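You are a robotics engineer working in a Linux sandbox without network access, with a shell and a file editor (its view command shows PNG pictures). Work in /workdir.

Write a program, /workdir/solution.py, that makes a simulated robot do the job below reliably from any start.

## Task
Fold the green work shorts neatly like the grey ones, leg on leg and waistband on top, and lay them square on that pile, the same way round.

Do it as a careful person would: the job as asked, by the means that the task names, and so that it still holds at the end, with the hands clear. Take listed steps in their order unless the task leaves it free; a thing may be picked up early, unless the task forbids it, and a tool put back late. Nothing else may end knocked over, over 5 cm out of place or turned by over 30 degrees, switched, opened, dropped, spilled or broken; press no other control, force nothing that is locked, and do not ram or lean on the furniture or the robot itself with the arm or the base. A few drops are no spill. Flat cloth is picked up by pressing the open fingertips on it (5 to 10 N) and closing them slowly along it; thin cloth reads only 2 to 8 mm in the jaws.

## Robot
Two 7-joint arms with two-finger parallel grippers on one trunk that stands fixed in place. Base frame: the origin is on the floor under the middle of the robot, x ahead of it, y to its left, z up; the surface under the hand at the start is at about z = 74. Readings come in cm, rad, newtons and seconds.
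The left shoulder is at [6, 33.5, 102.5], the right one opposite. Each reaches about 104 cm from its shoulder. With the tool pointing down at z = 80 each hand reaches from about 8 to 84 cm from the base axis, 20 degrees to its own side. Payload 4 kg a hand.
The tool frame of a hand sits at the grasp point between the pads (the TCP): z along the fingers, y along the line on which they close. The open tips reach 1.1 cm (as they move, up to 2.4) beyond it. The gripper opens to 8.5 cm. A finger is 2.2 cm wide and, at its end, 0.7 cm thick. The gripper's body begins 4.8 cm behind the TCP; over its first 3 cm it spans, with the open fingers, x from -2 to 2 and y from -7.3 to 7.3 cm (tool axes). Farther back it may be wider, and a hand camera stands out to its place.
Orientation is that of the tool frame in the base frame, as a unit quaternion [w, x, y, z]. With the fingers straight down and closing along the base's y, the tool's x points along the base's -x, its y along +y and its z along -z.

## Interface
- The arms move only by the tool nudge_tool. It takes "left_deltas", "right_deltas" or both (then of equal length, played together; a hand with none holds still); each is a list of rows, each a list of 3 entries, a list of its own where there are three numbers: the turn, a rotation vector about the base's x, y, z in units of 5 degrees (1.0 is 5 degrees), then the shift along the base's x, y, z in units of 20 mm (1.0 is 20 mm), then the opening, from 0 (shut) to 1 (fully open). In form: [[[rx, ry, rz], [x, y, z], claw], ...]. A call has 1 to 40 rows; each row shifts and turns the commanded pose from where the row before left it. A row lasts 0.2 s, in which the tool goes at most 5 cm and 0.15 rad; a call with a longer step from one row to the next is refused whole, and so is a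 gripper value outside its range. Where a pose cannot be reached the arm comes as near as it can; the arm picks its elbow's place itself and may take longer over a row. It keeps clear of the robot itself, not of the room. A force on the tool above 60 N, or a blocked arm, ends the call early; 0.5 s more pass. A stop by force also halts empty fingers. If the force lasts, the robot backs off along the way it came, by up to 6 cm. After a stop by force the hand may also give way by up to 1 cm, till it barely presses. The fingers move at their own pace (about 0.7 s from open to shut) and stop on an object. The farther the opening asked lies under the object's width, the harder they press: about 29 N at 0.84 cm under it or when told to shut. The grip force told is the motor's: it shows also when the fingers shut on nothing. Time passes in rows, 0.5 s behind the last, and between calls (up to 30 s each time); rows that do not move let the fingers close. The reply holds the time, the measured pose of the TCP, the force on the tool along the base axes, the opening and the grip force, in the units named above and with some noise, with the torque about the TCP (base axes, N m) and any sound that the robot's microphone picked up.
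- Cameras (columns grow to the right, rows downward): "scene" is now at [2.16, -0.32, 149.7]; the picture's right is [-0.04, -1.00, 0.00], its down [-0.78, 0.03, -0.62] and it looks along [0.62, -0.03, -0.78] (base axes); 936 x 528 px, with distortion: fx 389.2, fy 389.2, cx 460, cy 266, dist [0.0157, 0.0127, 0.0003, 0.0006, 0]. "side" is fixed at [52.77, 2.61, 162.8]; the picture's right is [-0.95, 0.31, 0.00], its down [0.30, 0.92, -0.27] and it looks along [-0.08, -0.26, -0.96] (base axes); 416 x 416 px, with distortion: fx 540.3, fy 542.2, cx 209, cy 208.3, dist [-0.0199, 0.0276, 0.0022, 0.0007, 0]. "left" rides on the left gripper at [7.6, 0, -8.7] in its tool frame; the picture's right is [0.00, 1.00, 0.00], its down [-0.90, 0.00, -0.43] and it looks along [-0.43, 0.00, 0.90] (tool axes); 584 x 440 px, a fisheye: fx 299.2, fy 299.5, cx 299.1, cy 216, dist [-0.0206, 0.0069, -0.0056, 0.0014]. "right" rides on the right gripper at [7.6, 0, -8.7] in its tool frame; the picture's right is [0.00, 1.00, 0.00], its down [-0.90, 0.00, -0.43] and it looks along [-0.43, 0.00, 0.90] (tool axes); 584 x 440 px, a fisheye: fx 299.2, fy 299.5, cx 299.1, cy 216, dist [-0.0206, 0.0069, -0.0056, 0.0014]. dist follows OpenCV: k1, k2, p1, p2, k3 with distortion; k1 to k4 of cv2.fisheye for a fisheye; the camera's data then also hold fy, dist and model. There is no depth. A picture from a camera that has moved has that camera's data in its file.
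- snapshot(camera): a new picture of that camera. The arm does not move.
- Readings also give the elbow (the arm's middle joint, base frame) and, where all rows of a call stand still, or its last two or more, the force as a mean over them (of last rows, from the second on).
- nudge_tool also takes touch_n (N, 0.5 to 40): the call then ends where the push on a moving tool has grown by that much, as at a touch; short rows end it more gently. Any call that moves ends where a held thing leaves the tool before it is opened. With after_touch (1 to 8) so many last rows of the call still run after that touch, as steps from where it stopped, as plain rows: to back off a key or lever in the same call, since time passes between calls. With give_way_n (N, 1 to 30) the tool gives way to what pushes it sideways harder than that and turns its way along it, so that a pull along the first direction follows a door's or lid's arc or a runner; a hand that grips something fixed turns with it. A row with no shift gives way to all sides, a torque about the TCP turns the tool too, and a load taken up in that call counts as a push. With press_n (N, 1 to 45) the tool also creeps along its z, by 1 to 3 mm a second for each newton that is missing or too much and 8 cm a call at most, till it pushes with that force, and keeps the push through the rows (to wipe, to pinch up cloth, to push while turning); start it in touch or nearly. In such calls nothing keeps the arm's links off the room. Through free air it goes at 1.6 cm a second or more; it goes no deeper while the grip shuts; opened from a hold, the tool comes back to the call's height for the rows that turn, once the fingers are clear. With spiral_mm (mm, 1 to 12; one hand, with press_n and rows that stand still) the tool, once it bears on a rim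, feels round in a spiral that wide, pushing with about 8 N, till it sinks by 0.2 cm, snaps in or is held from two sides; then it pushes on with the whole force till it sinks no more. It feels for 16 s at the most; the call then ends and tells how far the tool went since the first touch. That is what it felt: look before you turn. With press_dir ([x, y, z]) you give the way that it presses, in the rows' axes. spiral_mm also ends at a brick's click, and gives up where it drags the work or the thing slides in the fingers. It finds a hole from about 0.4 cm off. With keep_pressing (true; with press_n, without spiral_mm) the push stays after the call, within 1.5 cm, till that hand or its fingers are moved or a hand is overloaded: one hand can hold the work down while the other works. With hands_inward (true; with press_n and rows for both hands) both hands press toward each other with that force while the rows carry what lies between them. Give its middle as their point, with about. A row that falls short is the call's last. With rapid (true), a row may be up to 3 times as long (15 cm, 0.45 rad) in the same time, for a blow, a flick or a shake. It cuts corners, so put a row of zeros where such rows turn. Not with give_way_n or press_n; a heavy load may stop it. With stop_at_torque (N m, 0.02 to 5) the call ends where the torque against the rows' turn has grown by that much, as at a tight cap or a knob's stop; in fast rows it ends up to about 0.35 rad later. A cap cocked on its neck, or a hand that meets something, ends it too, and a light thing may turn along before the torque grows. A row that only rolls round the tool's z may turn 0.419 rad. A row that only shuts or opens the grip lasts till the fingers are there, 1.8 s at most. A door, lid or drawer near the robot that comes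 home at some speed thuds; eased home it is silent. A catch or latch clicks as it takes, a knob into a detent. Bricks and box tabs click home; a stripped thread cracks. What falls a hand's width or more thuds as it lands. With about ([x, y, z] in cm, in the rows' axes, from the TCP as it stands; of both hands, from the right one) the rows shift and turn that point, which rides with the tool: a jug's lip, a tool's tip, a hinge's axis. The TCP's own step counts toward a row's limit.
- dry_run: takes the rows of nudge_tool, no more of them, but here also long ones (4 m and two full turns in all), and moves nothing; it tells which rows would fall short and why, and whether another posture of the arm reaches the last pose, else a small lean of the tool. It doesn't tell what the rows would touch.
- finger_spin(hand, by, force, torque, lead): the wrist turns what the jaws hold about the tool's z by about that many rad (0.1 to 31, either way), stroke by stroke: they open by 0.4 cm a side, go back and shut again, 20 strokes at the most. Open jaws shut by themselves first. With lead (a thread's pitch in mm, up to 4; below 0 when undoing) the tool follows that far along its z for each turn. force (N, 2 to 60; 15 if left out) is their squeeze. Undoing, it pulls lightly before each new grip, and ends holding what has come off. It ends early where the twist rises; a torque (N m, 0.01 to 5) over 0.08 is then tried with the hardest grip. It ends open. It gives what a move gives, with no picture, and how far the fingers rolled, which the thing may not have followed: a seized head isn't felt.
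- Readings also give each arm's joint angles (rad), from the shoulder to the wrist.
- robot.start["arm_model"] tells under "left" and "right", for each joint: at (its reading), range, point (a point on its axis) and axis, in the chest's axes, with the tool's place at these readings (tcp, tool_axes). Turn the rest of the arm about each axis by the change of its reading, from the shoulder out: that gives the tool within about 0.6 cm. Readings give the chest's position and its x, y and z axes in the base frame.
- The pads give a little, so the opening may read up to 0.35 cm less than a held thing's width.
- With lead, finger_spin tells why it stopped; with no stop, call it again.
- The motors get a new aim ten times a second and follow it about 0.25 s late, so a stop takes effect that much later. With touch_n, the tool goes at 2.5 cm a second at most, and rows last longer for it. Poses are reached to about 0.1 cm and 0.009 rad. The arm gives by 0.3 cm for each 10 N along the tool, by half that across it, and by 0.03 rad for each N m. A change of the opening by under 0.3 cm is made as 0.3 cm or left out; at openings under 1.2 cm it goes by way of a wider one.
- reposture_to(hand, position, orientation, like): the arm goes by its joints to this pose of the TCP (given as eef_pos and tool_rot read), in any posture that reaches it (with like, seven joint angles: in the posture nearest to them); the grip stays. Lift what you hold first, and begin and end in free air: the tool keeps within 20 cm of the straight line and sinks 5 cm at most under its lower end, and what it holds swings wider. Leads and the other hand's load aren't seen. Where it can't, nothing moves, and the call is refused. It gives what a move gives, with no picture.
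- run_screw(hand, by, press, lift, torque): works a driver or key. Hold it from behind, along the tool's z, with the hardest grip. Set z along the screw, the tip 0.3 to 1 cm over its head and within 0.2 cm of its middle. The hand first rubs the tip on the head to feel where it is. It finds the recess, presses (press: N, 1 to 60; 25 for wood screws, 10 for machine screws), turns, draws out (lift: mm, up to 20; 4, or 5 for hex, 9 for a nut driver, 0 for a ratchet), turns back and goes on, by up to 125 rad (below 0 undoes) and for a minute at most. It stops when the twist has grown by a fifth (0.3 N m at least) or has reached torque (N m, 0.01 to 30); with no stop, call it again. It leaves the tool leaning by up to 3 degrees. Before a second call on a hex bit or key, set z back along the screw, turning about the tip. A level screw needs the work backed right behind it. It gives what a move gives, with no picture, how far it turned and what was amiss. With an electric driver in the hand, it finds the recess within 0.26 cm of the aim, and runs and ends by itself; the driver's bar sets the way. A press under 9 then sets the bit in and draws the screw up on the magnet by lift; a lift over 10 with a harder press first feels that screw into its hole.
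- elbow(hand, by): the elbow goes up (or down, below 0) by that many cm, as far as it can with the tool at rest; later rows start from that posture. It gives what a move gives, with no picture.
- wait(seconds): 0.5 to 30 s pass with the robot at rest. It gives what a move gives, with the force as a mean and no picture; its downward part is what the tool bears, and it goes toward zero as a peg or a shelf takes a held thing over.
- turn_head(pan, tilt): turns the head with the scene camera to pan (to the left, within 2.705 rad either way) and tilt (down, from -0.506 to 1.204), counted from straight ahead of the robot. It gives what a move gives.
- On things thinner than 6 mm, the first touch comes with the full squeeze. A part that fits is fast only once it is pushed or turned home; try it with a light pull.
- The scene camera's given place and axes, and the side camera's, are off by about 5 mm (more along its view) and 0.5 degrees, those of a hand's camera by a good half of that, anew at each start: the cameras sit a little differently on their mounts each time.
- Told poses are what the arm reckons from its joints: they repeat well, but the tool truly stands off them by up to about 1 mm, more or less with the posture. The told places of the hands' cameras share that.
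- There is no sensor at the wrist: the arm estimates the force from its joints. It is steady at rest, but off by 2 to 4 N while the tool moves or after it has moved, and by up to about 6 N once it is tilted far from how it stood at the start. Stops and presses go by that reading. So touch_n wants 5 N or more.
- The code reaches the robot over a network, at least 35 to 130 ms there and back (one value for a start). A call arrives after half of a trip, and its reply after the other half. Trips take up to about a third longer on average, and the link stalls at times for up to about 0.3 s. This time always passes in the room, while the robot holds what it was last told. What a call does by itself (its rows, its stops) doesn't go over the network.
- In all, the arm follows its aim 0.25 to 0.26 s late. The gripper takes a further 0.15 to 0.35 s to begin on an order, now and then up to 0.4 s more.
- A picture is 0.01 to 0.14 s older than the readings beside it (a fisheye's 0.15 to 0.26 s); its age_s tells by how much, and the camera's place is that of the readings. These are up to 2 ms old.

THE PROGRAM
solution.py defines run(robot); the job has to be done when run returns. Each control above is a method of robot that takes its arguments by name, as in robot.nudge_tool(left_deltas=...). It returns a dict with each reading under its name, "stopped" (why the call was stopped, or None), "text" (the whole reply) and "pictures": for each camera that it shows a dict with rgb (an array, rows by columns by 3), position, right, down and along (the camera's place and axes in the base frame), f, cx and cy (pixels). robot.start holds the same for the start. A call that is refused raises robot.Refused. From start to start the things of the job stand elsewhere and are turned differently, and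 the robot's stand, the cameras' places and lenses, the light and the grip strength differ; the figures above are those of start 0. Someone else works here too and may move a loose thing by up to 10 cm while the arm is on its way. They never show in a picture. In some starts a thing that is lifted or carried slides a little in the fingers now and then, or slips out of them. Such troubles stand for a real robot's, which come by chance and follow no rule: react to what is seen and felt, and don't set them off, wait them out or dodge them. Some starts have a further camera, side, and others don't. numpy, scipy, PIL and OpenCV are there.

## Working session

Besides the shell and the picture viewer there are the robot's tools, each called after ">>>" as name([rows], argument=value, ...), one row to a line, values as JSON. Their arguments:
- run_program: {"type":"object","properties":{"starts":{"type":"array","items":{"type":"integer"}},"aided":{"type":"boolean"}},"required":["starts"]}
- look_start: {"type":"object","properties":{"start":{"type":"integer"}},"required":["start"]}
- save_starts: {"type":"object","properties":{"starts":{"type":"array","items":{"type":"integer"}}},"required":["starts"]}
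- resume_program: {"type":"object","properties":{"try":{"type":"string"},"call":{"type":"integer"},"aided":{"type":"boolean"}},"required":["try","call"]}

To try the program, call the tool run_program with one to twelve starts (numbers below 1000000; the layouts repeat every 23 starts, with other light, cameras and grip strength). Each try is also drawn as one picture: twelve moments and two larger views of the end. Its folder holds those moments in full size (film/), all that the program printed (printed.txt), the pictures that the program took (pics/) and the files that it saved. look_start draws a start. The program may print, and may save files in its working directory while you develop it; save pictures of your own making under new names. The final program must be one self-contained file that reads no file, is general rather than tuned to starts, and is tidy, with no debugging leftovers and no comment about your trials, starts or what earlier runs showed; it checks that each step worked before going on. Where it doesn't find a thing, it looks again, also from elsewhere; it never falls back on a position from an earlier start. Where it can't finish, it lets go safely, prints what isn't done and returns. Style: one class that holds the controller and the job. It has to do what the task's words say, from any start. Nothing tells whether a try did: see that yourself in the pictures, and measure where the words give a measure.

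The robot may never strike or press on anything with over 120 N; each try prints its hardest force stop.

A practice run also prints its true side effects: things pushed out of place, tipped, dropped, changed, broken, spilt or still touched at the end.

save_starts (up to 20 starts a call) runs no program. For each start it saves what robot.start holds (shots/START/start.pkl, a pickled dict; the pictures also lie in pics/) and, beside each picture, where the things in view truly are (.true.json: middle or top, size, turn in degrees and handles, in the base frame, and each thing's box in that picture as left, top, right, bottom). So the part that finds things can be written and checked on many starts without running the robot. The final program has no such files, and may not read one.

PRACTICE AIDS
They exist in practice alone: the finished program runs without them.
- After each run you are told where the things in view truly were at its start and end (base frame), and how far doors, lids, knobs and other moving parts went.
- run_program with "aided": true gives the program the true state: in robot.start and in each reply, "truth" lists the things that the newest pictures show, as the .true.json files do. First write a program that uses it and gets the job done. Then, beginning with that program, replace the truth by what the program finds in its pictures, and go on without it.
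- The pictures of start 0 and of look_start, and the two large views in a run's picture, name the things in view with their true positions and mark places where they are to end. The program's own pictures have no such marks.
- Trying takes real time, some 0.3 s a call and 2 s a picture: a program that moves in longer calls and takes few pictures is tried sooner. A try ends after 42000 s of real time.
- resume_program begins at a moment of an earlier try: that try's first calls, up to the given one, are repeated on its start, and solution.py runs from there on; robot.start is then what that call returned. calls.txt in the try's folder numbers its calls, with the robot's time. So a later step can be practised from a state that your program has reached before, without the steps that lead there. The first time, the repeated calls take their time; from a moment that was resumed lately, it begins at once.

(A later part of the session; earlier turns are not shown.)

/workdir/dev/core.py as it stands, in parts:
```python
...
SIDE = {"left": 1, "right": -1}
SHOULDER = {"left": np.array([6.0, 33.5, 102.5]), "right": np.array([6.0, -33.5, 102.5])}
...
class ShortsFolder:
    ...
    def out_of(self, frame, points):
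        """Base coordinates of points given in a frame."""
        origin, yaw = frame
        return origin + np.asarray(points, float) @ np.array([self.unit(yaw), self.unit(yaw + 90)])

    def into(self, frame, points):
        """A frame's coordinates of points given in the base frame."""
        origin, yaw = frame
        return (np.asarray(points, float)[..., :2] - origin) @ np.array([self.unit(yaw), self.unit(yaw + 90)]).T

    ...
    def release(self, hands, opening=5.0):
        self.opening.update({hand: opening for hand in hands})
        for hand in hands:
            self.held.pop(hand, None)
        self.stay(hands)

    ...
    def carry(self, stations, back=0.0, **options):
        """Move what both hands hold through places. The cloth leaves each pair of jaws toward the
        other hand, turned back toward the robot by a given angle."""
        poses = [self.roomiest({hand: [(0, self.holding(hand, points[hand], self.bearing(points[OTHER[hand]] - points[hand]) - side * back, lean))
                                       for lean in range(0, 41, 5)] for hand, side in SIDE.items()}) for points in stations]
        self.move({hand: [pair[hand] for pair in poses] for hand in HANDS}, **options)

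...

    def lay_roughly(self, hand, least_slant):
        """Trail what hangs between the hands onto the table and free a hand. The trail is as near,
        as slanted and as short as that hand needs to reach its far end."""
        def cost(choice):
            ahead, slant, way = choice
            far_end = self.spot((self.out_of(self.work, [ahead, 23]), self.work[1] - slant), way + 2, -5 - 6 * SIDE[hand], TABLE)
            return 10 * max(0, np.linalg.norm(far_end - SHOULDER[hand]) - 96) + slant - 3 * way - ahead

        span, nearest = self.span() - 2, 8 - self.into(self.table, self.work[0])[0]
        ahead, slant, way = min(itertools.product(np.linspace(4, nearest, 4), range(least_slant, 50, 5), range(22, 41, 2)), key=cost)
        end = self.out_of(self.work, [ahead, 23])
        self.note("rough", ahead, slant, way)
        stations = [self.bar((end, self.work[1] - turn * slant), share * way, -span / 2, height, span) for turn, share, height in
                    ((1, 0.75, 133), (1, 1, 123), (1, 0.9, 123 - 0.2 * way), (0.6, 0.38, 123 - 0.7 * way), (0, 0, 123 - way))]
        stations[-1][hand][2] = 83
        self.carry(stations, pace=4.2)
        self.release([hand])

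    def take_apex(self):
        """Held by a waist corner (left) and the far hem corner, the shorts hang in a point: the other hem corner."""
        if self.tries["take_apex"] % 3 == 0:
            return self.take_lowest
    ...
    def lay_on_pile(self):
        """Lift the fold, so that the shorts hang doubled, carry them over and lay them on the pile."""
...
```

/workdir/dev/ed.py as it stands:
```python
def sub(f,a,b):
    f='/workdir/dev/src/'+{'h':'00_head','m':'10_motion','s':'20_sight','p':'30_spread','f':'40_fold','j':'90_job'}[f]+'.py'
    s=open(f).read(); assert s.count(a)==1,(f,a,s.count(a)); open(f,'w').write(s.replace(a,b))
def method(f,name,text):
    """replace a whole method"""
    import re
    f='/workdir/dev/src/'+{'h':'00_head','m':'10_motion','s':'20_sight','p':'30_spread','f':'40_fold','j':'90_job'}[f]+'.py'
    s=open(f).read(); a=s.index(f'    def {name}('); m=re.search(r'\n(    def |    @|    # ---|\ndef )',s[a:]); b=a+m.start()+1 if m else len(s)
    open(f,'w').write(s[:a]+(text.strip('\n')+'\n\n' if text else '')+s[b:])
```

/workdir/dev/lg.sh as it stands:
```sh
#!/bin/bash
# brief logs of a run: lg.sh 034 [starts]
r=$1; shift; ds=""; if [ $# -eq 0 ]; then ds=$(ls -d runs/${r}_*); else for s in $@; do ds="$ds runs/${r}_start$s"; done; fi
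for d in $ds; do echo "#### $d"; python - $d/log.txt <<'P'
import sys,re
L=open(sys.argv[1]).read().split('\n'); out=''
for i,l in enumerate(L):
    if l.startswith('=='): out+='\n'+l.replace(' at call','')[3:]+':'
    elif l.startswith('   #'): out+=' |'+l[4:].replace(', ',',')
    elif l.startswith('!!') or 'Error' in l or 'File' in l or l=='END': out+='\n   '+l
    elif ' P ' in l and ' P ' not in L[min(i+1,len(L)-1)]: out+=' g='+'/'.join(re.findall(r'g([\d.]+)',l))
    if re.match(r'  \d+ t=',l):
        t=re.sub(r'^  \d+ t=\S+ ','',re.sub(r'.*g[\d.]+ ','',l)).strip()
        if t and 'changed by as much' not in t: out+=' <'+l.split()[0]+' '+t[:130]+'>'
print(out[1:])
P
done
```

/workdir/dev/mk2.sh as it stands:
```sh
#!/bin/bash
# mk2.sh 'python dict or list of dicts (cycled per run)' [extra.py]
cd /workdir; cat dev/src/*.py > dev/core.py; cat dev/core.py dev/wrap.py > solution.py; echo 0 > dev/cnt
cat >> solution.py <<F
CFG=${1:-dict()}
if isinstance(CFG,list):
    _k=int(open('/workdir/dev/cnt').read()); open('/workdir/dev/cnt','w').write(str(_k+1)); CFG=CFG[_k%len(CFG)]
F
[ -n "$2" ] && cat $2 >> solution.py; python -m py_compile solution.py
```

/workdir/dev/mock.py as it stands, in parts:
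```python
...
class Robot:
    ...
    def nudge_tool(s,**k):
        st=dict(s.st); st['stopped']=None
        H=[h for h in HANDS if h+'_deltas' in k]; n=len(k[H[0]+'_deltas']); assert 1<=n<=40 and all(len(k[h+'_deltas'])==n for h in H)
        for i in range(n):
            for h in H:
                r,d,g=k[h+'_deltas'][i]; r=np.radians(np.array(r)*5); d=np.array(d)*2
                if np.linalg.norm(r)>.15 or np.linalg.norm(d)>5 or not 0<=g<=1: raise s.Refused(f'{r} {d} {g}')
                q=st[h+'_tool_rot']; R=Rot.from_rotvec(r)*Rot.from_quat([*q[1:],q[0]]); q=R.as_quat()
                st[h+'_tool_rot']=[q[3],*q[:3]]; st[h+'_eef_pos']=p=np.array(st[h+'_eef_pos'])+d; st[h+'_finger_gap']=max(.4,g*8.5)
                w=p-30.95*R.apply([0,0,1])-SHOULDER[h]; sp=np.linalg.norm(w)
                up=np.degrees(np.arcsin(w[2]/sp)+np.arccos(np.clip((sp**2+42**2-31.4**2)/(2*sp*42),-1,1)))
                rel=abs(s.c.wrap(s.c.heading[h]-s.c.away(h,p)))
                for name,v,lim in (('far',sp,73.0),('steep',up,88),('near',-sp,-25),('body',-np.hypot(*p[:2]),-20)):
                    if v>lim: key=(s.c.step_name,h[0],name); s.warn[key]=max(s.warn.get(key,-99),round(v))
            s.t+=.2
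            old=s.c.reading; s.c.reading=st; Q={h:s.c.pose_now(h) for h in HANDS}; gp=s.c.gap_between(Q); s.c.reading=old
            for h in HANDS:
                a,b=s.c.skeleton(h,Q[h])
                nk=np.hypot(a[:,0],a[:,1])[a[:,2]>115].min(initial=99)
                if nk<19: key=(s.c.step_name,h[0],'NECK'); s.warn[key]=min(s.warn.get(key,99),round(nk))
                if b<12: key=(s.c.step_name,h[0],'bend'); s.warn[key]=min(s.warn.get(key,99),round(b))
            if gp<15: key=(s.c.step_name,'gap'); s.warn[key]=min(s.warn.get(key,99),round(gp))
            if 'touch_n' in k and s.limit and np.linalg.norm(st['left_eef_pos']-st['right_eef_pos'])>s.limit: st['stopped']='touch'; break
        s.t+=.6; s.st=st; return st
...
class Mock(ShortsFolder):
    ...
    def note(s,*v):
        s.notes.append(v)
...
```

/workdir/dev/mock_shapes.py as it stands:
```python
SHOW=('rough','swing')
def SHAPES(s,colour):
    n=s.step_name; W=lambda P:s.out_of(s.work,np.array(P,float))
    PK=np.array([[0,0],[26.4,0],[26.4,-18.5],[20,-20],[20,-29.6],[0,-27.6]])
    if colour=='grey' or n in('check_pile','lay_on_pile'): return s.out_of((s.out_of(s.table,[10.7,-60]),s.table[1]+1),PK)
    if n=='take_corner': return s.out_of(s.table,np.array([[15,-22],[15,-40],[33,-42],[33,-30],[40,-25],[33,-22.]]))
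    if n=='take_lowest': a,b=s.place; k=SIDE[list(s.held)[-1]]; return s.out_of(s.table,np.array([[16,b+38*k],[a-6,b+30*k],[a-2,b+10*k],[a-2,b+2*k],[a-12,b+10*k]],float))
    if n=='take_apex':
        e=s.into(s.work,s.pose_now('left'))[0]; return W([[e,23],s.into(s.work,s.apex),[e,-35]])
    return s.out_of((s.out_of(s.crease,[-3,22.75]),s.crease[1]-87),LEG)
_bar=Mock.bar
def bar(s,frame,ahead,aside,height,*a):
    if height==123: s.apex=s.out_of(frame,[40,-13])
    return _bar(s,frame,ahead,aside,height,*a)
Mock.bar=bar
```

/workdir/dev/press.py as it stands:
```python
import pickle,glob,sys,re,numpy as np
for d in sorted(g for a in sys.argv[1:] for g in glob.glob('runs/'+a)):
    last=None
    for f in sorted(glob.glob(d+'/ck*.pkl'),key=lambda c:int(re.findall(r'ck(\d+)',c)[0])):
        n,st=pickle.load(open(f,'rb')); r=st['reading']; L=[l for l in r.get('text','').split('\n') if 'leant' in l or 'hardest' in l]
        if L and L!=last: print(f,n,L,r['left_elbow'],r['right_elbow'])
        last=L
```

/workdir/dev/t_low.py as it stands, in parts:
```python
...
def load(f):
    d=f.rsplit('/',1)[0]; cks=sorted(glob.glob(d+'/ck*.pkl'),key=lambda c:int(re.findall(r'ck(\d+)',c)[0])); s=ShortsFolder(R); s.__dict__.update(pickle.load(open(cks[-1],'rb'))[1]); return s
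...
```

```bash
cd /workdir && python dev/press.py '06[2-5]*'; grep -n -B4 -A3 "force" runs/064_start2/log.txt | cut -c1-380 | tail -30; cat > dev/z.py <<'E'
import pickle,glob,numpy as np
L=[]
for f in glob.glob('runs/06[45]*/ck*.pkl')+glob.glob('runs/06[45]*/p*lay_on_pile.pkl'):
    o=pickle.load(open(f,'rb')); r=o[1]['reading'] if isinstance(o,tuple) else o['reading']; e=r['left_elbow']
    L.append((round(float(np.hypot(*e[:2])),1),np.round(e).tolist(),np.round(r['left_joint angles'],1).tolist(),f[5:],o[0] if isinstance(o,tuple) else ''))
for l in sorted(L)[:25]: print(*l)
E
python dev/z.py
```

```text
runs/064_start2/ck117.pkl take_lowest ['the left forearm leant on something, up to 161 N', 'hardest press of base, trunk or arm so far: 109 N', 'stops so far: 1, the hardest at 205 N'] [3.28, -5.59, 119.11] [39.4, -27.9, 127.6]
runs/064_start2/ck120.pkl recover ['hardest press of base, trunk or arm so far: 109 N', 'stops so far: 1, the hardest at 205 N'] [29.4, 5.71, 124.3] [39.49, -27.91, 127.49]
156-  115 t=250/3619 P l [40.9, -31.0, 76.0] F[1, 0, 5] g8.05 r [63.8, -24.2, 75.7] F[-2, 0, 7] g8.12  
157-  116 t=253/3678 P l [41.4, -30.9, 76.6] F[0, 0, -5] g0.49 r [63.8, -24.2, 76.9] F[-4, 2, 11] g0.69  
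158-== lay_on_pile at call 116 t=253
159-   # swing 0 [3.5, -2.8]
160:  117 t=253/3692  l [41.6, -30.6, 76.8] F[8, -1, 5] g0.43 r [63.7, -24.2, 77.0] F[2, 0, 2] g0.69 stopped in row 1 (left hand): the force on the tool passed its limit at 205 N (the readings are from after the stop); the commanded pose is now the me 
161:!! FAIL a move fell 3 cm short (stopped in row 1 (left hand): the force on the tool passed its limit at 205 N (the readings are from after the stop); the commanded pose is now the measured one)
162-== recover at call 117 t=253
163-== take_lowest at call 117 t=253
164-  118 t=256/3727  l [41.6, -31.1, 77.2] F[0, 0, -1] g4.95  
5.9 [4.0, -5.0, 121.0] [1.6, 1.1, 0.5, 1.6, 1.6, 0.3, -2.5] 064_start19/ck147.pkl lay_on_pile
6.2 [1.0, -6.0, 117.0] [1.7, 1.2, 0.7, 1.5, 1.2, 0.1, -2.2] 064_start2/ck116.pkl lay_on_pile
6.5 [3.0, -6.0, 119.0] [1.7, 1.2, 0.7, 1.5, 1.2, 0.1, -2.2] 064_start2/ck117.pkl take_lowest
6.6 [2.0, 6.0, 135.0] [1.7, 0.7, 1.0, 1.6, -0.6, 1.2, -0.6] 064_start19/ck119.pkl take_seam
6.7 [2.0, 6.0, 135.0] [1.7, 0.7, 1.0, 1.6, -0.6, 1.2, -0.9] 064_start19/ck132.pkl fold_legs
8.7 [4.0, 8.0, 136.0] [1.7, 0.6, 0.8, 1.6, -0.5, 1.1, -0.7] 064_start19/ck105.pkl fold_legs
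8.7 [4.0, 8.0, 136.0] [1.7, 0.6, 0.9, 1.6, -0.5, 1.1, -0.7] 064_start19/ck111.pkl fold_legs
9.0 [5.0, 8.0, 136.0] [1.7, 0.6, 0.8, 1.6, -0.5, 1.1, -0.8] 064_start19/ck99.pkl fold_legs
9.2 [9.0, -3.0, 124.0] [1.5, 1.0, 0.5, 2.0, -1.2, -0.4, 0.0] 064_start9/ck78.pkl lay_on_pile
9.6 [6.0, 8.0, 136.0] [1.6, 0.6, 0.8, 1.6, -0.5, 1.1, -1.2] 064_start2/ck101.pkl fold_legs
10.0 [7.0, 7.0, 135.0] [1.5, 0.7, 0.7, 1.5, -0.4, 1.1, -1.2] 065_start45/ck65.pkl fold_legs
10.2 [7.0, 7.0, 136.0] [1.5, 0.7, 0.6, 1.5, -0.4, 1.1, -1.2] 065_start45/ck50.pkl take_seam
10.3 [10.0, -0.0, 128.0] [1.5, 0.9, 0.6, 1.9, 0.7, 0.1, -1.7] 064_start3/ck111.pkl lay_on_pile
10.4 [7.0, 8.0, 136.0] [1.6, 0.6, 0.7, 1.6, -0.4, 1.1, -1.2] 064_start22/ck52.pkl take_seam
10.8 [6.0, 9.0, 137.0] [1.6, 0.6, 0.7, 1.6, -0.4, 1.1, -1.1] 064_start19/ck50.pkl take_seam
10.9 [7.0, 9.0, 137.0] [1.6, 0.6, 0.7, 1.6, -0.4, 1.1, -0.4] 064_start19/ck83.pkl take_seam
11.0 [11.0, -0.0, 128.0] [1.4, 0.9, 0.8, 2.1, 0.6, -0.1, -1.6] 064_start4/ck80.pkl lay_on_pile
12.2 [7.0, 10.0, 138.0] [1.5, 0.6, 0.8, 1.7, -0.4, 1.1, -0.9] 065_start21/ck50.pkl take_seam
12.5 [7.0, 10.0, 138.0] [1.5, 0.6, 0.8, 1.7, -0.4, 1.1, -0.9] 065_start21/ck65.pkl fold_legs
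12.5 [8.0, 10.0, 137.0] [1.5, 0.6, 0.6, 1.6, -0.4, 1.1, -1.3] 064_start2/ck52.pkl take_seam
12.6 [7.0, 10.0, 138.0] [1.5, 0.6, 0.8, 1.7, -0.4, 1.1, -0.9] 065_start21/ck81.pkl fold_legs
12.7 [8.0, 10.0, 137.0] [1.5, 0.6, 0.6, 1.6, -0.3, 1.1, -0.6] 064_start2/ck85.pkl take_seam
12.9 [13.0, 0.0, 128.0] [1.4, 0.9, 0.6, 1.9, 0.3, -0.0, -1.2] 064_start7/ck114.pkl lay_on_pile
13.1 [13.0, 1.0, 128.0] [1.4, 0.9, 0.6, 1.9, -0.1, -0.0, -0.7] 064_start0/ck146.pkl lay_on_pile
13.2 [8.0, 10.0, 138.0] [1.5, 0.6, 0.5, 1.6, -0.3, 1.1, -0.5] 064_start19/ck75.pkl fold_legs
```

```bash
cd /workdir/dev && cat > z.py <<'E'
from ed import *
method('p','lay_roughly','''
    def lay_roughly(self, hand, least_slant):
        """Trail what hangs between the hands onto the table and free a hand. The trail is as near,
        as slanted and as short as that hand needs to reach its far end."""
        def on_trail(ahead, slant, way, aside=0.0):
            return self.out_of((self.out_of(self.work, [ahead, 23]), self.work[1] - slant), [way, aside])

        def cost(choice):
            ahead, slant, way = choice
            beyond = np.linalg.norm(on_trail(*choice, -5 - 6 * SIDE[hand]) - SHOULDER[hand][:2]) - 90
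            return 10 * max(0, beyond) + slant - 3 * way - ahead

        span, nearest = self.span() - 2, 8 - self.into(self.table, self.work[0])[0]
        ahead, slant, way = min(itertools.product(np.linspace(4, nearest, 4), range(least_slant, 50, 5), range(26, 41, 2)), key=cost)
        self.note("rough", ahead, slant, way)
        stations = [self.bar((on_trail(ahead, slant, share * way), self.work[1] - share * max(0, 2 * slant - 50)), 0, -span / 2, height, span)
                    for share, height in ((0.75, 133), (1, 123), (0.9, 123 - 0.2 * way), (0.38, 123 - 0.7 * way), (0, 123 - way))]
        stations[-1][hand][2] = 83
        self.carry(stations, pace=4.2)
        self.release([hand])
''')
E
python z.py; cd ..; sed -i 's/s.apex=s.out_of(frame,\[40,-13\])/s.apex=s.out_of(frame,[2,0])/' dev/mock_shapes.py; sed -i 's/if nk<19/if nk<14/' dev/mock.py; bash dev/mk2.sh "dict(fails=3,until=330)"; python dev/mock.py 2>&1 | cut -c1-300
```

```text
0 t=139 check_pile [4, 25, 40] [4, 0, 4, -3] lay_on_pile.l.bend=11
1 t=139 check_pile [4, 25, 40] [4, 0, 4, -3] take_middle.gap=15 lay_on_pile.l.bend=10
2 t=141 check_pile [4, 25, 40] [0, 0, 4, -3] take_lowest.l.bend=7 take_middle.gap=14 lay_on_pile.gap=14 lay_on_pile.l.bend=-5
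3 t=138 check_pile [4, 25, 40] [5, 0, 4, -3] lay_on_pile.gap=15
4 t=138 check_pile [4, 25, 40] [5, 0, 4, -3] lay_on_pile.gap=15
5 t=138 check_pile [1, 45, 26] [0, 0, 4, -3] take_seam.r.bend=-15 lay_on_pile.gap=12 lay_on_pile.r.bend=-5
6 t=137 check_pile [4, 25, 40] [5, 0, 4, -3]
7 t=138 check_pile [4, 25, 40] [5, 0, 4, -3]
8 t=143 check_pile [4, 25, 40] [0, 26, 3, -2] take_lowest.l.bend=6 take_apex.l.bend=6 take_middle.gap=15 lay_on_pile.gap=15 lay_on_pile.l.bend=-21 check_pile.l.bend=-21
9 t=139 check_pile [4, 25, 40] [5, 0, 4, -3] lay_on_pile.gap=15
10 t=140 check_pile [4, 25, 40] [0, 0, 4, -3] take_lowest.l.bend=7 lay_on_pile.l.bend=1
11 t=138 check_pile [4, 25, 40] [5, 0, 4, -3] lay_on_pile.gap=15
12 t=138 check_pile [4, 25, 40] [5, 0, 4, -3] lay_on_pile.gap=14
13 t=139 check_pile [4, 25, 40] [5, 0, 4, -3] lay_on_pile.gap=15
14 t=139 check_pile [4, 25, 40] [5, 0, 4, -3] turn_over.r.steep=89 lay_again.r.steep=89 take_middle.gap=15
15 t=137 check_pile [4, 25, 40] [5, 0, 4, -3]
16 t=137 check_pile [4, 25, 40] [5, 0, 4, -3] stretch.l.steep=90
17 t=136 check_pile [4, 25, 40] [5, 0, 4, -3]
18 t=139 check_pile [-2, 45, 40] [3, 0, 4, -3] stretch.l.steep=91 lay_on_pile.gap=15 lay_on_pile.r.bend=6
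19 t=141 check_pile [4, 25, 40] [0, 12, 4, -4] take_lowest.l.bend=7 take_apex.l.bend=8 take_middle.gap=14 lay_on_pile.gap=15 lay_on_pile.l.bend=1
20 t=139 check_pile [4, 25, 40] [0, 2, 4, -3] take_lowest.l.bend=7 take_middle.gap=13 lay_on_pile.gap=14 lay_on_pile.l.bend=0
21 t=139 check_pile [4, 25, 40] [0, 2, 4, -3] take_lowest.l.bend=6 lay_on_pile.l.bend=1
22 t=141 check_pile [4, 25, 40] [0, 12, 4, -4] survey.r.steep=103 take_lowest.l.bend=7 take_middle.gap=14 lay_on_pile.gap=15 lay_on_pile.l.bend=1 check_pile.l.bend=1
```

>>> run_program(starts=[15,28,20,31,10,2,12,16,18,19,44,40], aided=true)

```text
start 15: the program ran to its end; ended at 195 s after 92 calls; force stops 0; side effects: none; picture: runs/066_start15/film.png
truly, at the start (base frame, cm): green shorts middle [56.8, 3.1, 77.3], its own corners (two of the hem, then the upper outer ends) [[52.4, 5.3, 74.1], [49.7, -6.1, 74.1], [59.8, -10.5, 74.4], [66.4, 3.2, 74.3]], the middle of its top edge [56.7, -4.9, 74.1], 19% lying open; folded grey shorts middle [51.2, -44.8, 76.4], turned -92.0 degrees; folded grey shorts middle [49.3, -46.2, 74.8], turned -95.0 degrees; notched end middle [50.6, 45.4, 82.5], turned -94.0 degrees; plain end middle [50.9, 50.2, 82.5], turned -94.0 degrees
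truly, at the end (base frame, cm): green shorts middle [50.9, -41.6, 78.5], its own corners (two of the hem, then the upper outer ends) [[59.4, -56.6, 79.2], [57.0, -57.3, 78.2], [64.9, -46.2, 79.2], [64.8, -47.3, 77.8]], the middle of its top edge [64.4, -29.1, 77.5], 28% lying open; notched end middle [50.6, 45.4, 82.5], turned -94.0 degrees; folded grey shorts middle [51.2, -44.8, 76.4], turned -92.0 degrees; folded grey shorts middle [49.3, -46.2, 74.8], turned -95.0 degrees; sample box middle [69.1, 44.6, 82.6], turned -94.0 degrees

start 28: the program ran to its end; ended at 311 s after 169 calls; force stops 0; side effects: ws shorts is still touched; picture: runs/066_start28/film.png
truly, at the start (base frame, cm): green shorts middle [62.2, 38.5, 77.3], its own corners (two of the hem, then the upper outer ends) [[57.3, 37.9, 74.1], [61.6, 26.9, 74.1], [72.4, 29.1, 74.4], [70.1, 44.1, 74.3]], the middle of its top edge [66.7, 31.9, 74.1], 18% lying open; notched end middle [35.9, 70.8, 82.5], turned -57.0 degrees; plain end middle [33.3, 74.8, 82.5], turned -57.0 degrees; sample box middle [51.3, 81.1, 82.6], turned -57.0 degrees
truly, at the end (base frame, cm): green shorts middle [52.4, 38.6, 80.2], its own corners (two of the hem, then the upper outer ends) [[52.2, 35.1, 74.1], [50.7, 46.5, 74.8], [61.7, 26.7, 74.6], [63.2, 26.7, 74.1]], the middle of its top edge [57.8, 28.1, 75.7], 18% lying open; notched end middle [35.9, 70.8, 82.5], turned -57.0 degrees; plain end middle [33.3, 74.8, 82.5], turned -57.0 degrees; sample box middle [51.3, 81.1, 82.6], turned -57.0 degrees; folded grey shorts middle [89.6, -1.7, 76.4], turned -56.0 degrees; folded grey shorts middle [88.9, -3.9, 74.8], turned -59.0 degrees
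Setback: the right hand cannot get at [57.0, 62.0, 75.0].
Setback: the right hand cannot get at [57.0, 62.0, 75.0].
Setback: the right hand cannot get at [58.0, 62.0, 75.0].

start 20: the program ran to its end; ended at 188 s after 93 calls; force stops 0; side effects: none; picture: runs/066_start20/film.png
truly, at the start (base frame, cm): green shorts middle [62.0, -21.0, 77.3], its own corners (two of the hem, then the upper outer ends) [[57.9, -18.4, 74.1], [54.2, -29.6, 74.1], [63.8, -34.8, 74.4], [71.6, -21.8, 74.3]], the middle of its top edge [61.2, -29.0, 74.1], 19% lying open; notched end middle [52.5, 25.3, 82.5], turned -96.0 degrees; folded grey shorts middle [49.9, -64.9, 76.4], turned -94.0 degrees; folded grey shorts middle [47.9, -66.2, 74.8], turned -97.0 degrees; plain end middle [53.0, 30.0, 82.5], turned -96.0 degrees; sample box middle [71.0, 23.8, 82.6], turned -96.0 degrees
truly, at the end (base frame, cm): green shorts middle [49.2, -61.6, 78.5], its own corners (two of the hem, then the upper outer ends) [[55.6, -77.5, 78.6], [51.7, -76.8, 77.5], [65.1, -66.1, 79.5], [64.6, -68.2, 77.6]], the middle of its top edge [65.7, -50.0, 77.8], 29% lying open; notched end middle [52.5, 25.3, 82.5], turned -96.0 degrees; plain end middle [53.0, 30.0, 82.5], turned -96.0 degrees; folded grey shorts middle [49.9, -64.9, 76.4], turned -94.0 degrees; folded grey shorts middle [47.9, -66.2, 74.8], turned -97.0 degrees; sample box middle [71.0, 23.8, 82.6], turned -96.0 degrees; plywood back middle [56.3, 47.9, 81.1], turned -96.0 degrees

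start 31: the program ran to its end; ended at 357 s after 177 calls; force stops 0; side effects: ws shorts is still touched; picture: runs/066_start31/film.png
truly, at the start (base frame, cm): green shorts middle [58.7, -36.0, 77.3], its own corners (two of the hem, then the upper outer ends) [[54.3, -33.8, 74.1], [51.7, -45.2, 74.1], [61.8, -49.5, 74.4], [68.3, -35.9, 74.3]], the middle of its top edge [58.6, -44.0, 74.1], 19% lying open; notched end middle [51.7, 8.8, 82.5], turned -99.0 degrees; plain end middle [52.5, 13.5, 82.5], turned -99.0 degrees; folded grey shorts middle [43.5, -81.0, 76.4], turned -98.0 degrees; folded grey shorts middle [41.4, -82.2, 74.8], turned -101.0 degrees; sample box middle [70.0, 6.2, 82.6], turned -99.0 degrees
truly, at the end (base frame, cm): green shorts middle [45.7, -17.5, 85.4], its own corners (two of the hem, then the upper outer ends) [[46.9, -15.9, 74.3], [53.3, -40.3, 76.5], [49.5, -14.5, 86.6], [47.1, -11.4, 102.1]], the middle of its top edge [50.7, -12.8, 83.1], 24% lying open; notched end middle [51.7, 8.8, 82.5], turned -99.0 degrees; plain end middle [52.5, 13.5, 82.5], turned -99.0 degrees; folded grey shorts middle [43.5, -81.0, 76.4], turned -98.0 degrees; folded grey shorts middle [41.4, -82.2, 74.8], turned -101.0 degrees; sample box middle [70.0, 6.2, 82.6], turned -99.0 degrees
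Setback: the cloth is not where it was.
Setback: the right hand has no cloth.

start 10: the program ran to its end; ended at 334 s after 163 calls; force stops 0; side effects: ws shorts is still touched; picture: runs/066_start10/film.png
truly, at the start (base frame, cm): green shorts middle [55.3, -11.2, 77.3], its own corners (two of the hem, then the upper outer ends) [[50.5, -11.7, 74.1], [54.6, -22.7, 74.1], [65.4, -20.7, 74.4], [63.3, -5.7, 74.3]], the middle of its top edge [59.7, -17.8, 74.1], 18% lying open; notched end middle [43.8, 29.8, 82.5], turned -78.0 degrees; plain end middle [42.8, 34.5, 82.5], turned -78.0 degrees; sample box middle [61.8, 34.1, 82.6], turned -78.0 degrees
truly, at the end (base frame, cm): green shorts middle [58.7, -7.7, 76.1], its own corners (two of the hem, then the upper outer ends) [[58.5, -40.3, 75.4], [82.0, -6.8, 74.1], [49.8, 11.8, 74.1], [55.6, -1.4, 75.4]], the middle of its top edge [43.8, 5.6, 86.2], 54% lying open; notched end middle [43.8, 29.8, 82.5], turned -78.0 degrees; plain end middle [42.8, 34.5, 82.5], turned -78.0 degrees; sample box middle [61.8, 34.1, 82.6], turned -78.0 degrees
The lower leg doesn't lie flat.
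Setback: a move fell 2 cm short (stopped in row 4 (left hand): the arm was blocked; the commanded pose is now the measured one).
Setback: the left hand has no cloth.

start 2: the program ran to its end; ended at 194 s after 90 calls; force stops 0; side effects: none; picture: runs/066_start2/film.png
truly, at the start (base frame, cm): green shorts middle [47.0, -20.7, 77.3], its own corners (two of the hem, then the upper outer ends) [[43.1, -17.7, 74.1], [38.5, -28.5, 74.1], [47.6, -34.5, 74.4], [56.5, -22.3, 74.3]], the middle of its top edge [45.5, -28.5, 74.1], 19% lying open; folded grey shorts middle [41.9, -68.7, 76.4], turned -92.0 degrees; folded grey shorts middle [40.0, -70.1, 74.8], turned -95.0 degrees; sample box middle [59.2, 20.8, 82.6], turned -93.0 degrees; notched end middle [40.7, 21.5, 82.5], turned -93.0 degrees; plain end middle [40.9, 26.3, 82.5], turned -93.0 degrees
truly, at the end (base frame, cm): green shorts middle [40.6, -66.5, 78.4], its own corners (two of the hem, then the upper outer ends) [[47.8, -82.1, 77.6], [44.6, -79.0, 77.4], [54.9, -71.1, 80.8], [55.8, -72.9, 77.7]], the middle of its top edge [56.5, -54.9, 78.3], 30% lying open; folded grey shorts middle [41.9, -68.7, 76.4], turned -92.0 degrees; folded grey shorts middle [40.0, -70.1, 74.8], turned -95.0 degrees; sample box middle [59.2, 20.8, 82.6], turned -93.0 degrees

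start 12: the program ran to its end; ended at 188 s after 90 calls; force stops 0; side effects: none; picture: runs/066_start12/film.png
truly, at the start (base frame, cm): green shorts middle [57.8, 3.8, 77.3], its own corners (two of the hem, then the upper outer ends) [[52.9, 3.4, 74.1], [56.8, -7.7, 74.1], [67.7, -5.9, 74.4], [65.9, 9.1, 74.3]], the middle of its top edge [62.0, -2.9, 74.1], 18% lying open; notched end middle [45.1, 42.5, 82.5], turned -81.0 degrees; plain end middle [44.3, 47.2, 82.5], turned -81.0 degrees; sample box middle [63.3, 45.7, 82.6], turned -81.0 degrees
truly, at the end (base frame, cm): green shorts middle [64.1, -43.4, 78.3], its own corners (two of the hem, then the upper outer ends) [[73.8, -58.9, 78.2], [71.9, -58.1, 77.3], [78.8, -44.6, 80.5], [78.8, -44.3, 78.7]], the middle of its top edge [74.9, -27.2, 77.9], 30% lying open; notched end middle [45.1, 42.5, 82.5], turned -81.0 degrees; plain end middle [44.3, 47.2, 82.5], turned -81.0 degrees; folded grey shorts middle [65.3, -45.4, 76.4], turned -80.0 degrees; folded grey shorts middle [63.7, -47.2, 74.8], turned -82.0 degrees; sample box middle [63.3, 45.7, 82.6], turned -81.0 degrees; plywood back middle [43.0, 65.3, 81.1], turned -81.0 degrees

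start 16: the program ran to its end; ended at 212 s after 106 calls; force stops 0; side effects: none; picture: runs/066_start16/film.png
truly, at the start (base frame, cm): green shorts middle [46.4, 11.0, 77.3], its own corners (two of the hem, then the upper outer ends) [[41.6, 10.5, 74.1], [45.6, -0.6, 74.1], [56.4, 1.3, 74.4], [54.5, 16.3, 74.3]], the middle of its top edge [50.7, 4.3, 74.1], 19% lying open; sample box middle [55.3, 51.8, 82.6], turned -90.0 degrees; notched end middle [36.8, 51.4, 82.5], turned -90.0 degrees; plain end middle [36.8, 56.2, 82.5], turned -90.0 degrees; folded grey shorts middle [42.9, -38.6, 76.4], turned -89.0 degrees; folded grey shorts middle [41.0, -40.1, 74.8], turned -91.0 degrees
truly, at the end (base frame, cm): green shorts middle [42.5, -36.2, 78.4], its own corners (two of the hem, then the upper outer ends) [[48.0, -51.9, 78.2], [50.0, -51.6, 78.5], [58.2, -37.5, 76.6], [57.0, -39.1, 79.6]], the middle of its top edge [56.7, -26.0, 79.1], 29% lying open; notched end middle [36.8, 51.4, 82.5], turned -90.0 degrees; folded grey shorts middle [42.9, -38.6, 76.4], turned -89.0 degrees; folded grey shorts middle [41.0, -40.1, 74.8], turned -91.0 degrees; sample box middle [55.3, 51.8, 82.6], turned -90.0 degrees
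The lower leg doesn't lie flat.

start 18: the program ran to its end; ended at 193 s after 90 calls; force stops 0; side effects: none; picture: runs/066_start18/film.png
truly, at the start (base frame, cm): green shorts middle [62.0, 29.3, 77.3], its own corners (two of the hem, then the upper outer ends) [[57.5, 27.6, 74.1], [64.2, 18.0, 74.1], [74.2, 22.7, 74.4], [68.4, 36.6, 74.3]], the middle of its top edge [67.9, 24.0, 74.1], 19% lying open; sample box middle [43.3, 68.5, 82.6], turned -55.0 degrees; notched end middle [28.4, 57.5, 82.5], turned -55.0 degrees; plain end middle [25.6, 61.4, 82.5], turned -55.0 degrees
truly, at the end (base frame, cm): green shorts middle [82.5, -11.3, 78.5], its own corners (two of the hem, then the upper outer ends) [[93.9, -15.5, 79.2], [91.5, -24.5, 80.0], [97.4, -4.6, 80.0], [98.5, -6.1, 77.4]], the middle of its top edge [87.2, 8.3, 77.5], 29% lying open; notched end middle [28.4, 57.5, 82.5], turned -55.0 degrees; plain end middle [25.6, 61.4, 82.5], turned -55.0 degrees; folded grey shorts middle [85.4, -12.4, 76.4], turned -54.0 degrees; folded grey shorts middle [84.7, -14.7, 74.8], turned -56.0 degrees; sample box middle [43.3, 68.5, 82.6], turned -55.0 degrees; plywood back middle [16.4, 77.0, 81.1], turned -55.0 degrees

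start 19: the program ran to its end; ended at 332 s after 160 calls; force stops 0; side effects: ws shorts is still touched; picture: runs/066_start19/film.png
truly, at the start (base frame, cm): green shorts middle [51.5, -25.6, 77.3], its own corners (two of the hem, then the upper outer ends) [[47.5, -22.9, 74.1], [43.6, -34.0, 74.1], [53.2, -39.4, 74.4], [61.2, -26.5, 74.3]], the middle of its top edge [50.7, -33.5, 74.1], 18% lying open; notched end middle [53.6, 15.2, 82.5], turned -104.0 degrees; folded grey shorts middle [38.1, -73.6, 76.4], turned -103.0 degrees; folded grey shorts middle [35.9, -74.6, 74.8], turned -105.0 degrees; plain end middle [54.8, 19.9, 82.5], turned -104.0 degrees; sample box middle [71.7, 11.2, 82.6], turned -104.0 degrees
truly, at the end (base frame, cm): green shorts middle [53.9, -30.4, 76.9], its own corners (two of the hem, then the upper outer ends) [[31.5, -50.8, 75.2], [68.8, -31.8, 74.1], [45.4, -9.8, 82.4], [52.2, -37.7, 75.8]], the middle of its top edge [50.8, -21.6, 80.4], 36% lying open; notched end middle [53.6, 15.2, 82.5], turned -104.0 degrees; plain end middle [54.8, 19.9, 82.5], turned -104.0 degrees; sample box middle [71.7, 11.2, 82.6], turned -104.0 degrees
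Setback: the shorts don't lie square on the pile.

start 44: the program ran to its end; ended at 219 s after 109 calls; force stops 0; side effects: none; picture: runs/066_start44/film.png
truly, at the start (base frame, cm): green shorts middle [59.9, -25.5, 77.3], its own corners (two of the hem, then the upper outer ends) [[55.4, -23.5, 74.1], [53.5, -35.1, 74.1], [63.8, -38.8, 74.4], [69.5, -24.8, 74.3]], the middle of its top edge [60.4, -33.4, 74.1], 19% lying open; notched end middle [56.0, 20.7, 82.5], turned -104.0 degrees; folded grey shorts middle [40.5, -68.2, 76.4], turned -103.0 degrees; folded grey shorts middle [38.3, -69.1, 74.8], turned -105.0 degrees; plain end middle [57.1, 25.3, 82.5], turned -104.0 degrees
truly, at the end (base frame, cm): green shorts middle [39.0, -64.5, 78.7], its own corners (two of the hem, then the upper outer ends) [[40.1, -77.3, 78.6], [44.1, -75.7, 78.0], [54.8, -72.8, 78.6], [54.6, -71.6, 80.4]], the middle of its top edge [57.7, -55.0, 78.8], 29% lying open; notched end middle [56.0, 20.7, 82.5], turned -104.0 degrees; plain end middle [57.1, 25.3, 82.5], turned -104.0 degrees; folded grey shorts middle [40.5, -68.2, 76.4], turned -103.0 degrees; folded grey shorts middle [38.3, -69.1, 74.8], turned -105.0 degrees; sample box middle [74.0, 16.6, 82.6], turned -104.0 degrees; plywood back middle [62.9, 42.6, 81.1], turned -104.0 degrees
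The lower leg doesn't lie flat.

start 40: the program ran to its end; ended at 234 s after 107 calls; force stops 0; side effects: none; picture: runs/066_start40/film.png
truly, at the start (base frame, cm): green shorts middle [52.0, -0.2, 77.3], its own corners (two of the hem, then the upper outer ends) [[47.1, -0.4, 74.1], [50.5, -11.7, 74.1], [61.5, -10.3, 74.4], [60.3, 4.8, 74.3]], the middle of its top edge [55.9, -7.1, 74.1], 19% lying open; notched end middle [55.9, 42.5, 82.5], turned -99.0 degrees; plain end middle [56.6, 47.2, 82.5], turned -99.0 degrees; folded grey shorts middle [47.3, -47.3, 76.4], turned -98.0 degrees
truly, at the end (base frame, cm): green shorts middle [47.1, -45.1, 78.3], its own corners (two of the hem, then the upper outer ends) [[48.4, -62.2, 77.3], [50.9, -64.1, 78.2], [61.2, -52.3, 77.5], [61.1, -50.3, 80.4]], the middle of its top edge [62.2, -33.0, 77.6], 30% lying open; notched end middle [55.9, 42.5, 82.5], turned -99.0 degrees; folded grey shorts middle [47.2, -47.3, 76.4], turned -98.0 degrees; folded grey shorts middle [45.2, -48.5, 74.8], turned -101.0 degrees; sample box middle [74.2, 39.9, 82.6], turned -99.0 degrees
The lower leg doesn't lie flat.
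```

```bash
cd /workdir; bash dev/lg.sh 066 28 31 10 19 | sed -E 's/<[0-9]+ J[^>N]*>//g; s/\| tip [^|g]*//g' | cut -c1-250; cat > dev/fn.sh <<'E'
for d in runs/$1; do grep -h -E "# (half|middle|swing|final)" $d/log.txt | sed -E 's/, /,/g; s/ +# / /' | awk -v d=$d '/half/{h=$2" "$3" "$11} /middle/{m=$0} /swing/{s=$0} /final/{print substr(d,6),h,m,s,$0}'; done
E
bash dev/fn.sh '066*'; python dev/fin.py '066*' >/dev/null; python dev/press.py '066*'
```

```text
#### runs/066_start28
survey 0 t=0: | work [6.0,-33.8] 0.0 51.0 pile [10.9,-61.5] 0.4
take_corner 5 t=11: g=0.52
take_lowest 16 t=31: g=0.23
stretch 28 t=52: | drape 43.0 12.5 47.0 13.8 1298.0
take_apex 33 t=60: | rough 2.0 45 26
   !! FAIL the right hand cannot get at [57.0, 62.0, 75.0]
recover 37 t=69:
take_lowest 39 t=71: g=0.36
stretch 52 t=93: | drape 42.9 11.5 45.0 13.6 1268.5
take_apex 57 t=102: | rough 2.0 45 26
   !! FAIL the right hand cannot get at [57.0, 62.0, 75.0]
recover 61 t=112:
take_lowest 63 t=114:    g=0.21 
stretch 76 t=137: | drape 43.0 11.5 45.5 12.6 1278.8
take_apex 81 t=146:
take_lowest 81 t=146: g=0.23
stretch 95 t=174: | drape 43.0 16.5 46.5 15.1 946.0
take_apex 100 t=183: | rough 2.0 45 26
   !! FAIL the right hand cannot get at [58.0, 62.0, 75.0]
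recover 104 t=191:
take_lowest 106 t=194: g=0.29
stretch 119 t=217: | drape 43.2 18.0 42.0 -15.0 1008.8
hand_over 124 t=225: g=0.31
take_lowest 140 t=256:
put_down 140 t=256:
take_corner 145 t=270: g=0.73
take_lowest 156 t=287: g=0.0
   !! FAIL the right hand has no cloth
   END
#### runs/066_start31
survey 0 t=0: | work [13.0,-33.6] 18.0 44.0 pile [11.9,-61.3] 0.9
take_corner 5 t=11: g=0.35
take_lowest 16 t=32: g=0.45
stretch 28 t=57: | drape 43.1 3.5 44.5 14.6 1162.0
take_lowest 33 t=67: g=0.35
stretch 47 t=92: | drape 43.0 14.5 38.0 3.6 1165.2
take_lowest 52 t=102: g=0.24
stretch 66 t=126: | drape 43.0 16.0 44.5 4.3 1269.0
take_waist 71 t=135: | rough -5.0 0 36 g=0.24
stretch 81 t=152: | drape 42.8 6.0 63.5 10.2 1541.0
take_apex 86 t=163: | rough 4.0 25 40 g=0.77
stretch 96 t=187: | drape 41.7 0.5 50.0 7.6 1336.8
turn_over 101 t=199: <103 NECKl[7.0, 5.0, 134.0]>
take_seam 103 t=208: <105 left hand out of reach, approached as far as the arm can: row 1 (row 1: the arm can't take that pose from this posture; short by 0>
   !! FAIL the cloth is not where it was
recover 107 t=217:
take_corner 109 t=220: <115 NECKl[9.0, -6.0, 118.0]> g=0.4
take_lowest 120 t=240: <124 NECKl[10.0, 15.0, 140.0]> <125 NECKl[10.0, 15.0, 140.0]> <127 NECKl[10.0, 15.0, 140.0]> g=0.4 <132 NECKl[10.0, 15.0, 140.0]>
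stretch 132 t=267: | drape 42.9 15.5 54.0 0.2 1769.2
take_waist 137 t=276: | rough -5.0 0 36 g=0.32
stretch 147 t=297: | drape 43.0 9.5 57.5 11.7 1386.8
take_apex 152 t=306: | rough 4.0 25 40 g=0.0
   !! FAIL the right hand has no cloth
recover 162 t=325:
take_lowest 164 t=328: g=0.32
stretch 177 t=357:
   END
#### runs/066_start10
survey 0 t=0:  | work [11.0,-32.9] 4.0 52.0 pile [12.1,-59.9] 0.7
take_corner 6 t=16: g=0.28
take_lowest 17 t=33: g=0.52
stretch 29 t=54: | drape 42.8 12.5 50.0 7.3 1331.5
take_apex 34 t=63: | rough 4.0 25 40 g=0.36
stretch 44 t=84: | drape 43.0 -0.5 56.5 1.8 1331.2
turn_over 49 t=94:
take_seam 51 t=104: g=0.48/0.28 | span 44.6
lay_again 63 t=125:
fold_legs 66 t=137: | close [15.3,23.4] [28.0,-21.4] 46.6 [-0.4,-0.8,-1.3,-3.2]
take_seam 69 t=141: g=0.32/0.28 | span 44.9
lay_again 79 t=156:
fold_legs 82 t=170: | close [16.0,24.3] [28.7,-21.4] 47.4 [0.7,0.7,0.7,0.5]
check_legs 87 t=178: | half 1146.8 [0.6,2.2] [-0.3,-0.1] [0.0,0.3] [-0.6,0.2] [-0.9,0.3] [-0.0,0.3] [0.2,1.1] [-1.5,0.6] [-0.5,0.4]
take_middle 92 t=186: | middle [-10.0,20.0,57.4] [20.0,20.0,33.1] g=0.96/1.0
lay_on_pile 97 t=198: | swing 0 2 [4.0,-2.9] <100 stopped in row 4 (left hand): the arm was blocked; the commanded pose is now the measured one>
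   !! FAIL a move fell 2 cm short (stopped in row 4 (left hand): the arm was blocked; the commanded pose is now the measured one)
recover 100 t=207:
take_lowest 100 t=207: g=1.08
stretch 114 t=235: <117 stopped in row 4 (left hand): the held thing left the tool; the commanded pose is now the measured one stopped in row 4 (left hand>
   !! FAIL the left hand has no cloth
recover 117 t=243:
take_lowest 118 t=245: g=0.6
stretch 131 t=267:
take_lowest 134 t=274: g=0.4
stretch 148 t=304: | drape 42.9 7.0 53.0 11.1 1456.2
take_apex 153 t=313: | rough 4.0 25 40 g=0.8
stretch 163 t=334:
   END
#### runs/066_start19
survey 0 t=0: | work [14.0,-35.4] 20.0 47.0 pile [10.8,-60.8] -0.1
take_corner 5 t=11: g=0.4
take_lowest 16 t=28: g=0.28
stretch 28 t=56: | drape 43.0 11.5 50.5 13.3 1415.0
take_apex 33 t=64: | rough 4.0 25 40 g=0.72
stretch 43 t=83: | drape 42.9 -1.0 54.0 7.5 1524.5
turn_over 48 t=93:  <50 NECKl[5.0, 8.0, 136.0]>
take_seam 50 t=103: g=0.64/0.28 | span 45.2
lay_again 60 t=120:  <63 NECKl[5.0, 8.0, 136.0]>
fold_legs 63 t=133: | close [15.9,23.2] [27.5,-21.3] 46.0 [-0.1,-0.2,-0.8,-0.8]
check_legs 68 t=140: | half 1142.6 [0.0,1.3] [0.2,0.3] [0.0,0.7] [-0.3,-0.1] [-0.6,0.7] [-0.1,0.2] [0.0,0.7] [-0.5,0.3] [-0.4,0.7]
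take_middle 73 t=150: | middle [-40.0,9.0,71.4] [30.0,14.0,33.4] g=0.68/0.88
lay_on_pile 78 t=164: | swing 0 14 [4.0,-3.5] | parcel 23.5 485.5
check_pile 85 t=181: | final [-2.7,0.4] 2.5 29.6 27.0 -3.7 edges [[-2.6,3.6],[0.3,1.4]] out 0.5 706.4
   !! FAIL the shorts don't lie square on the pile
recover 88 t=189:
take_corner 89 t=191: g=0.6
take_lowest 100 t=206: g=0.36
stretch 112 t=233: | drape 43.1 7.0 44.5 -6.1 1315.2
hand_over 117 t=242: g=0.52
take_lowest 133 t=276: g=0.64
stretch 145 t=300: | drape 42.9 5.0 46.0 17.1 1106.8
take_apex 150 t=309: | rough 4.0 25 40 g=0.44
stretch 160 t=332:
   END
066_start12 1130.9 [-0.6,1.1] [-0.2,0.9]  middle [-10.0,26.0,39.4] [0.0,20.0,38.3]  swing 5 0 [4.0,-2.9]  final [0.2,0.1] 1.3 26.0 30.8 -4.3 edges [[0.0,-0.4],[-0.2,0.7]] out 0.7 706.7
066_start15 1116.0 [0.3,1.5] [-0.5,0.6]  middle [0.0,32.0,37.0] [0.0,0.0,76.6]  swing 5 0 [4.0,-2.7]  final [0.1,0.1] 2.3 25.9 28.8 -1.3 edges [[-0.2,1.9],[-0.4,1.1]] out 0.7 694.8
066_start16 1130.6 [0.6,1.9] [-0.7,0.1]  middle [0.0,32.0,32.7] [0.0,2.0,78.1]  swing 5 0 [4.0,-2.7]  final [0.7,-0.2] 1.3 27.6 29.9 -2.5 edges [[-0.0,0.3],[1.1,0.2]] out 0.9 716.0
066_start18 1174.9 [-0.2,1.3] [-0.3,1.1]  middle [-20.0,32.0,30.3] [30.0,34.0,49.3]  swing 2 0 [4.0,-3.1]  final [-0.2,1.0] 0.0 27.9 29.9 -3.4 edges [[-0.5,1.0],[1.2,1.0]] out 1.3 706.3
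066_start19 1142.6 [0.0,1.3] [-0.4,0.7]  middle [-40.0,9.0,71.4] [30.0,14.0,33.4]  swing 0 14 [4.0,-3.5]  final [-2.7,0.4] 2.5 29.6 27.0 -3.7 edges [[-2.6,3.6],[0.3,1.4]] out 0.5 706.4
066_start2 1149.7 [-0.1,1.7] [-0.5,0.6]  middle [-30.0,11.0,73.1] [10.0,14.0,32.7]  swing 0 0 [4.0,-3.3]  final [-0.8,-0.2] 0.4 28.1 28.9 -1.1 edges [[-0.8,1.1],[0.1,0.1]] out 0.6 729.8
066_start20 1144.7 [-0.2,0.9] [-0.6,0.6]  middle [-20.0,14.0,63.2] [10.0,14.0,35.8]  swing 0 2 [4.0,-3.1]  final [-1.1,-0.2] 3.0 28.6 28.8 -3.6 edges [[-0.8,1.5],[1.1,1.1]] out 0.6 723.8
066_start40 1179.3 [0.3,2.0] [-0.2,1.2]  middle [0.0,32.0,35.1] [0.0,0.0,77.0]  swing 5 0 [4.0,-2.7]  final [0.6,0.4] 0.4 26.0 31.5 -6.3 edges [[-0.2,-1.0],[0.3,1.0]] out 1.1 719.8
066_start44 1167.3 [0.6,2.1] [-0.4,0.6]  middle [-10.0,9.0,75.7] [30.0,14.0,35.0]  swing 0 4 [4.0,-2.9]  final [-1.4,0.4] 1.1 28.9 28.1 -4.2 edges [[-1.5,2.1],[0.9,1.2]] out 0.8 692.0
```

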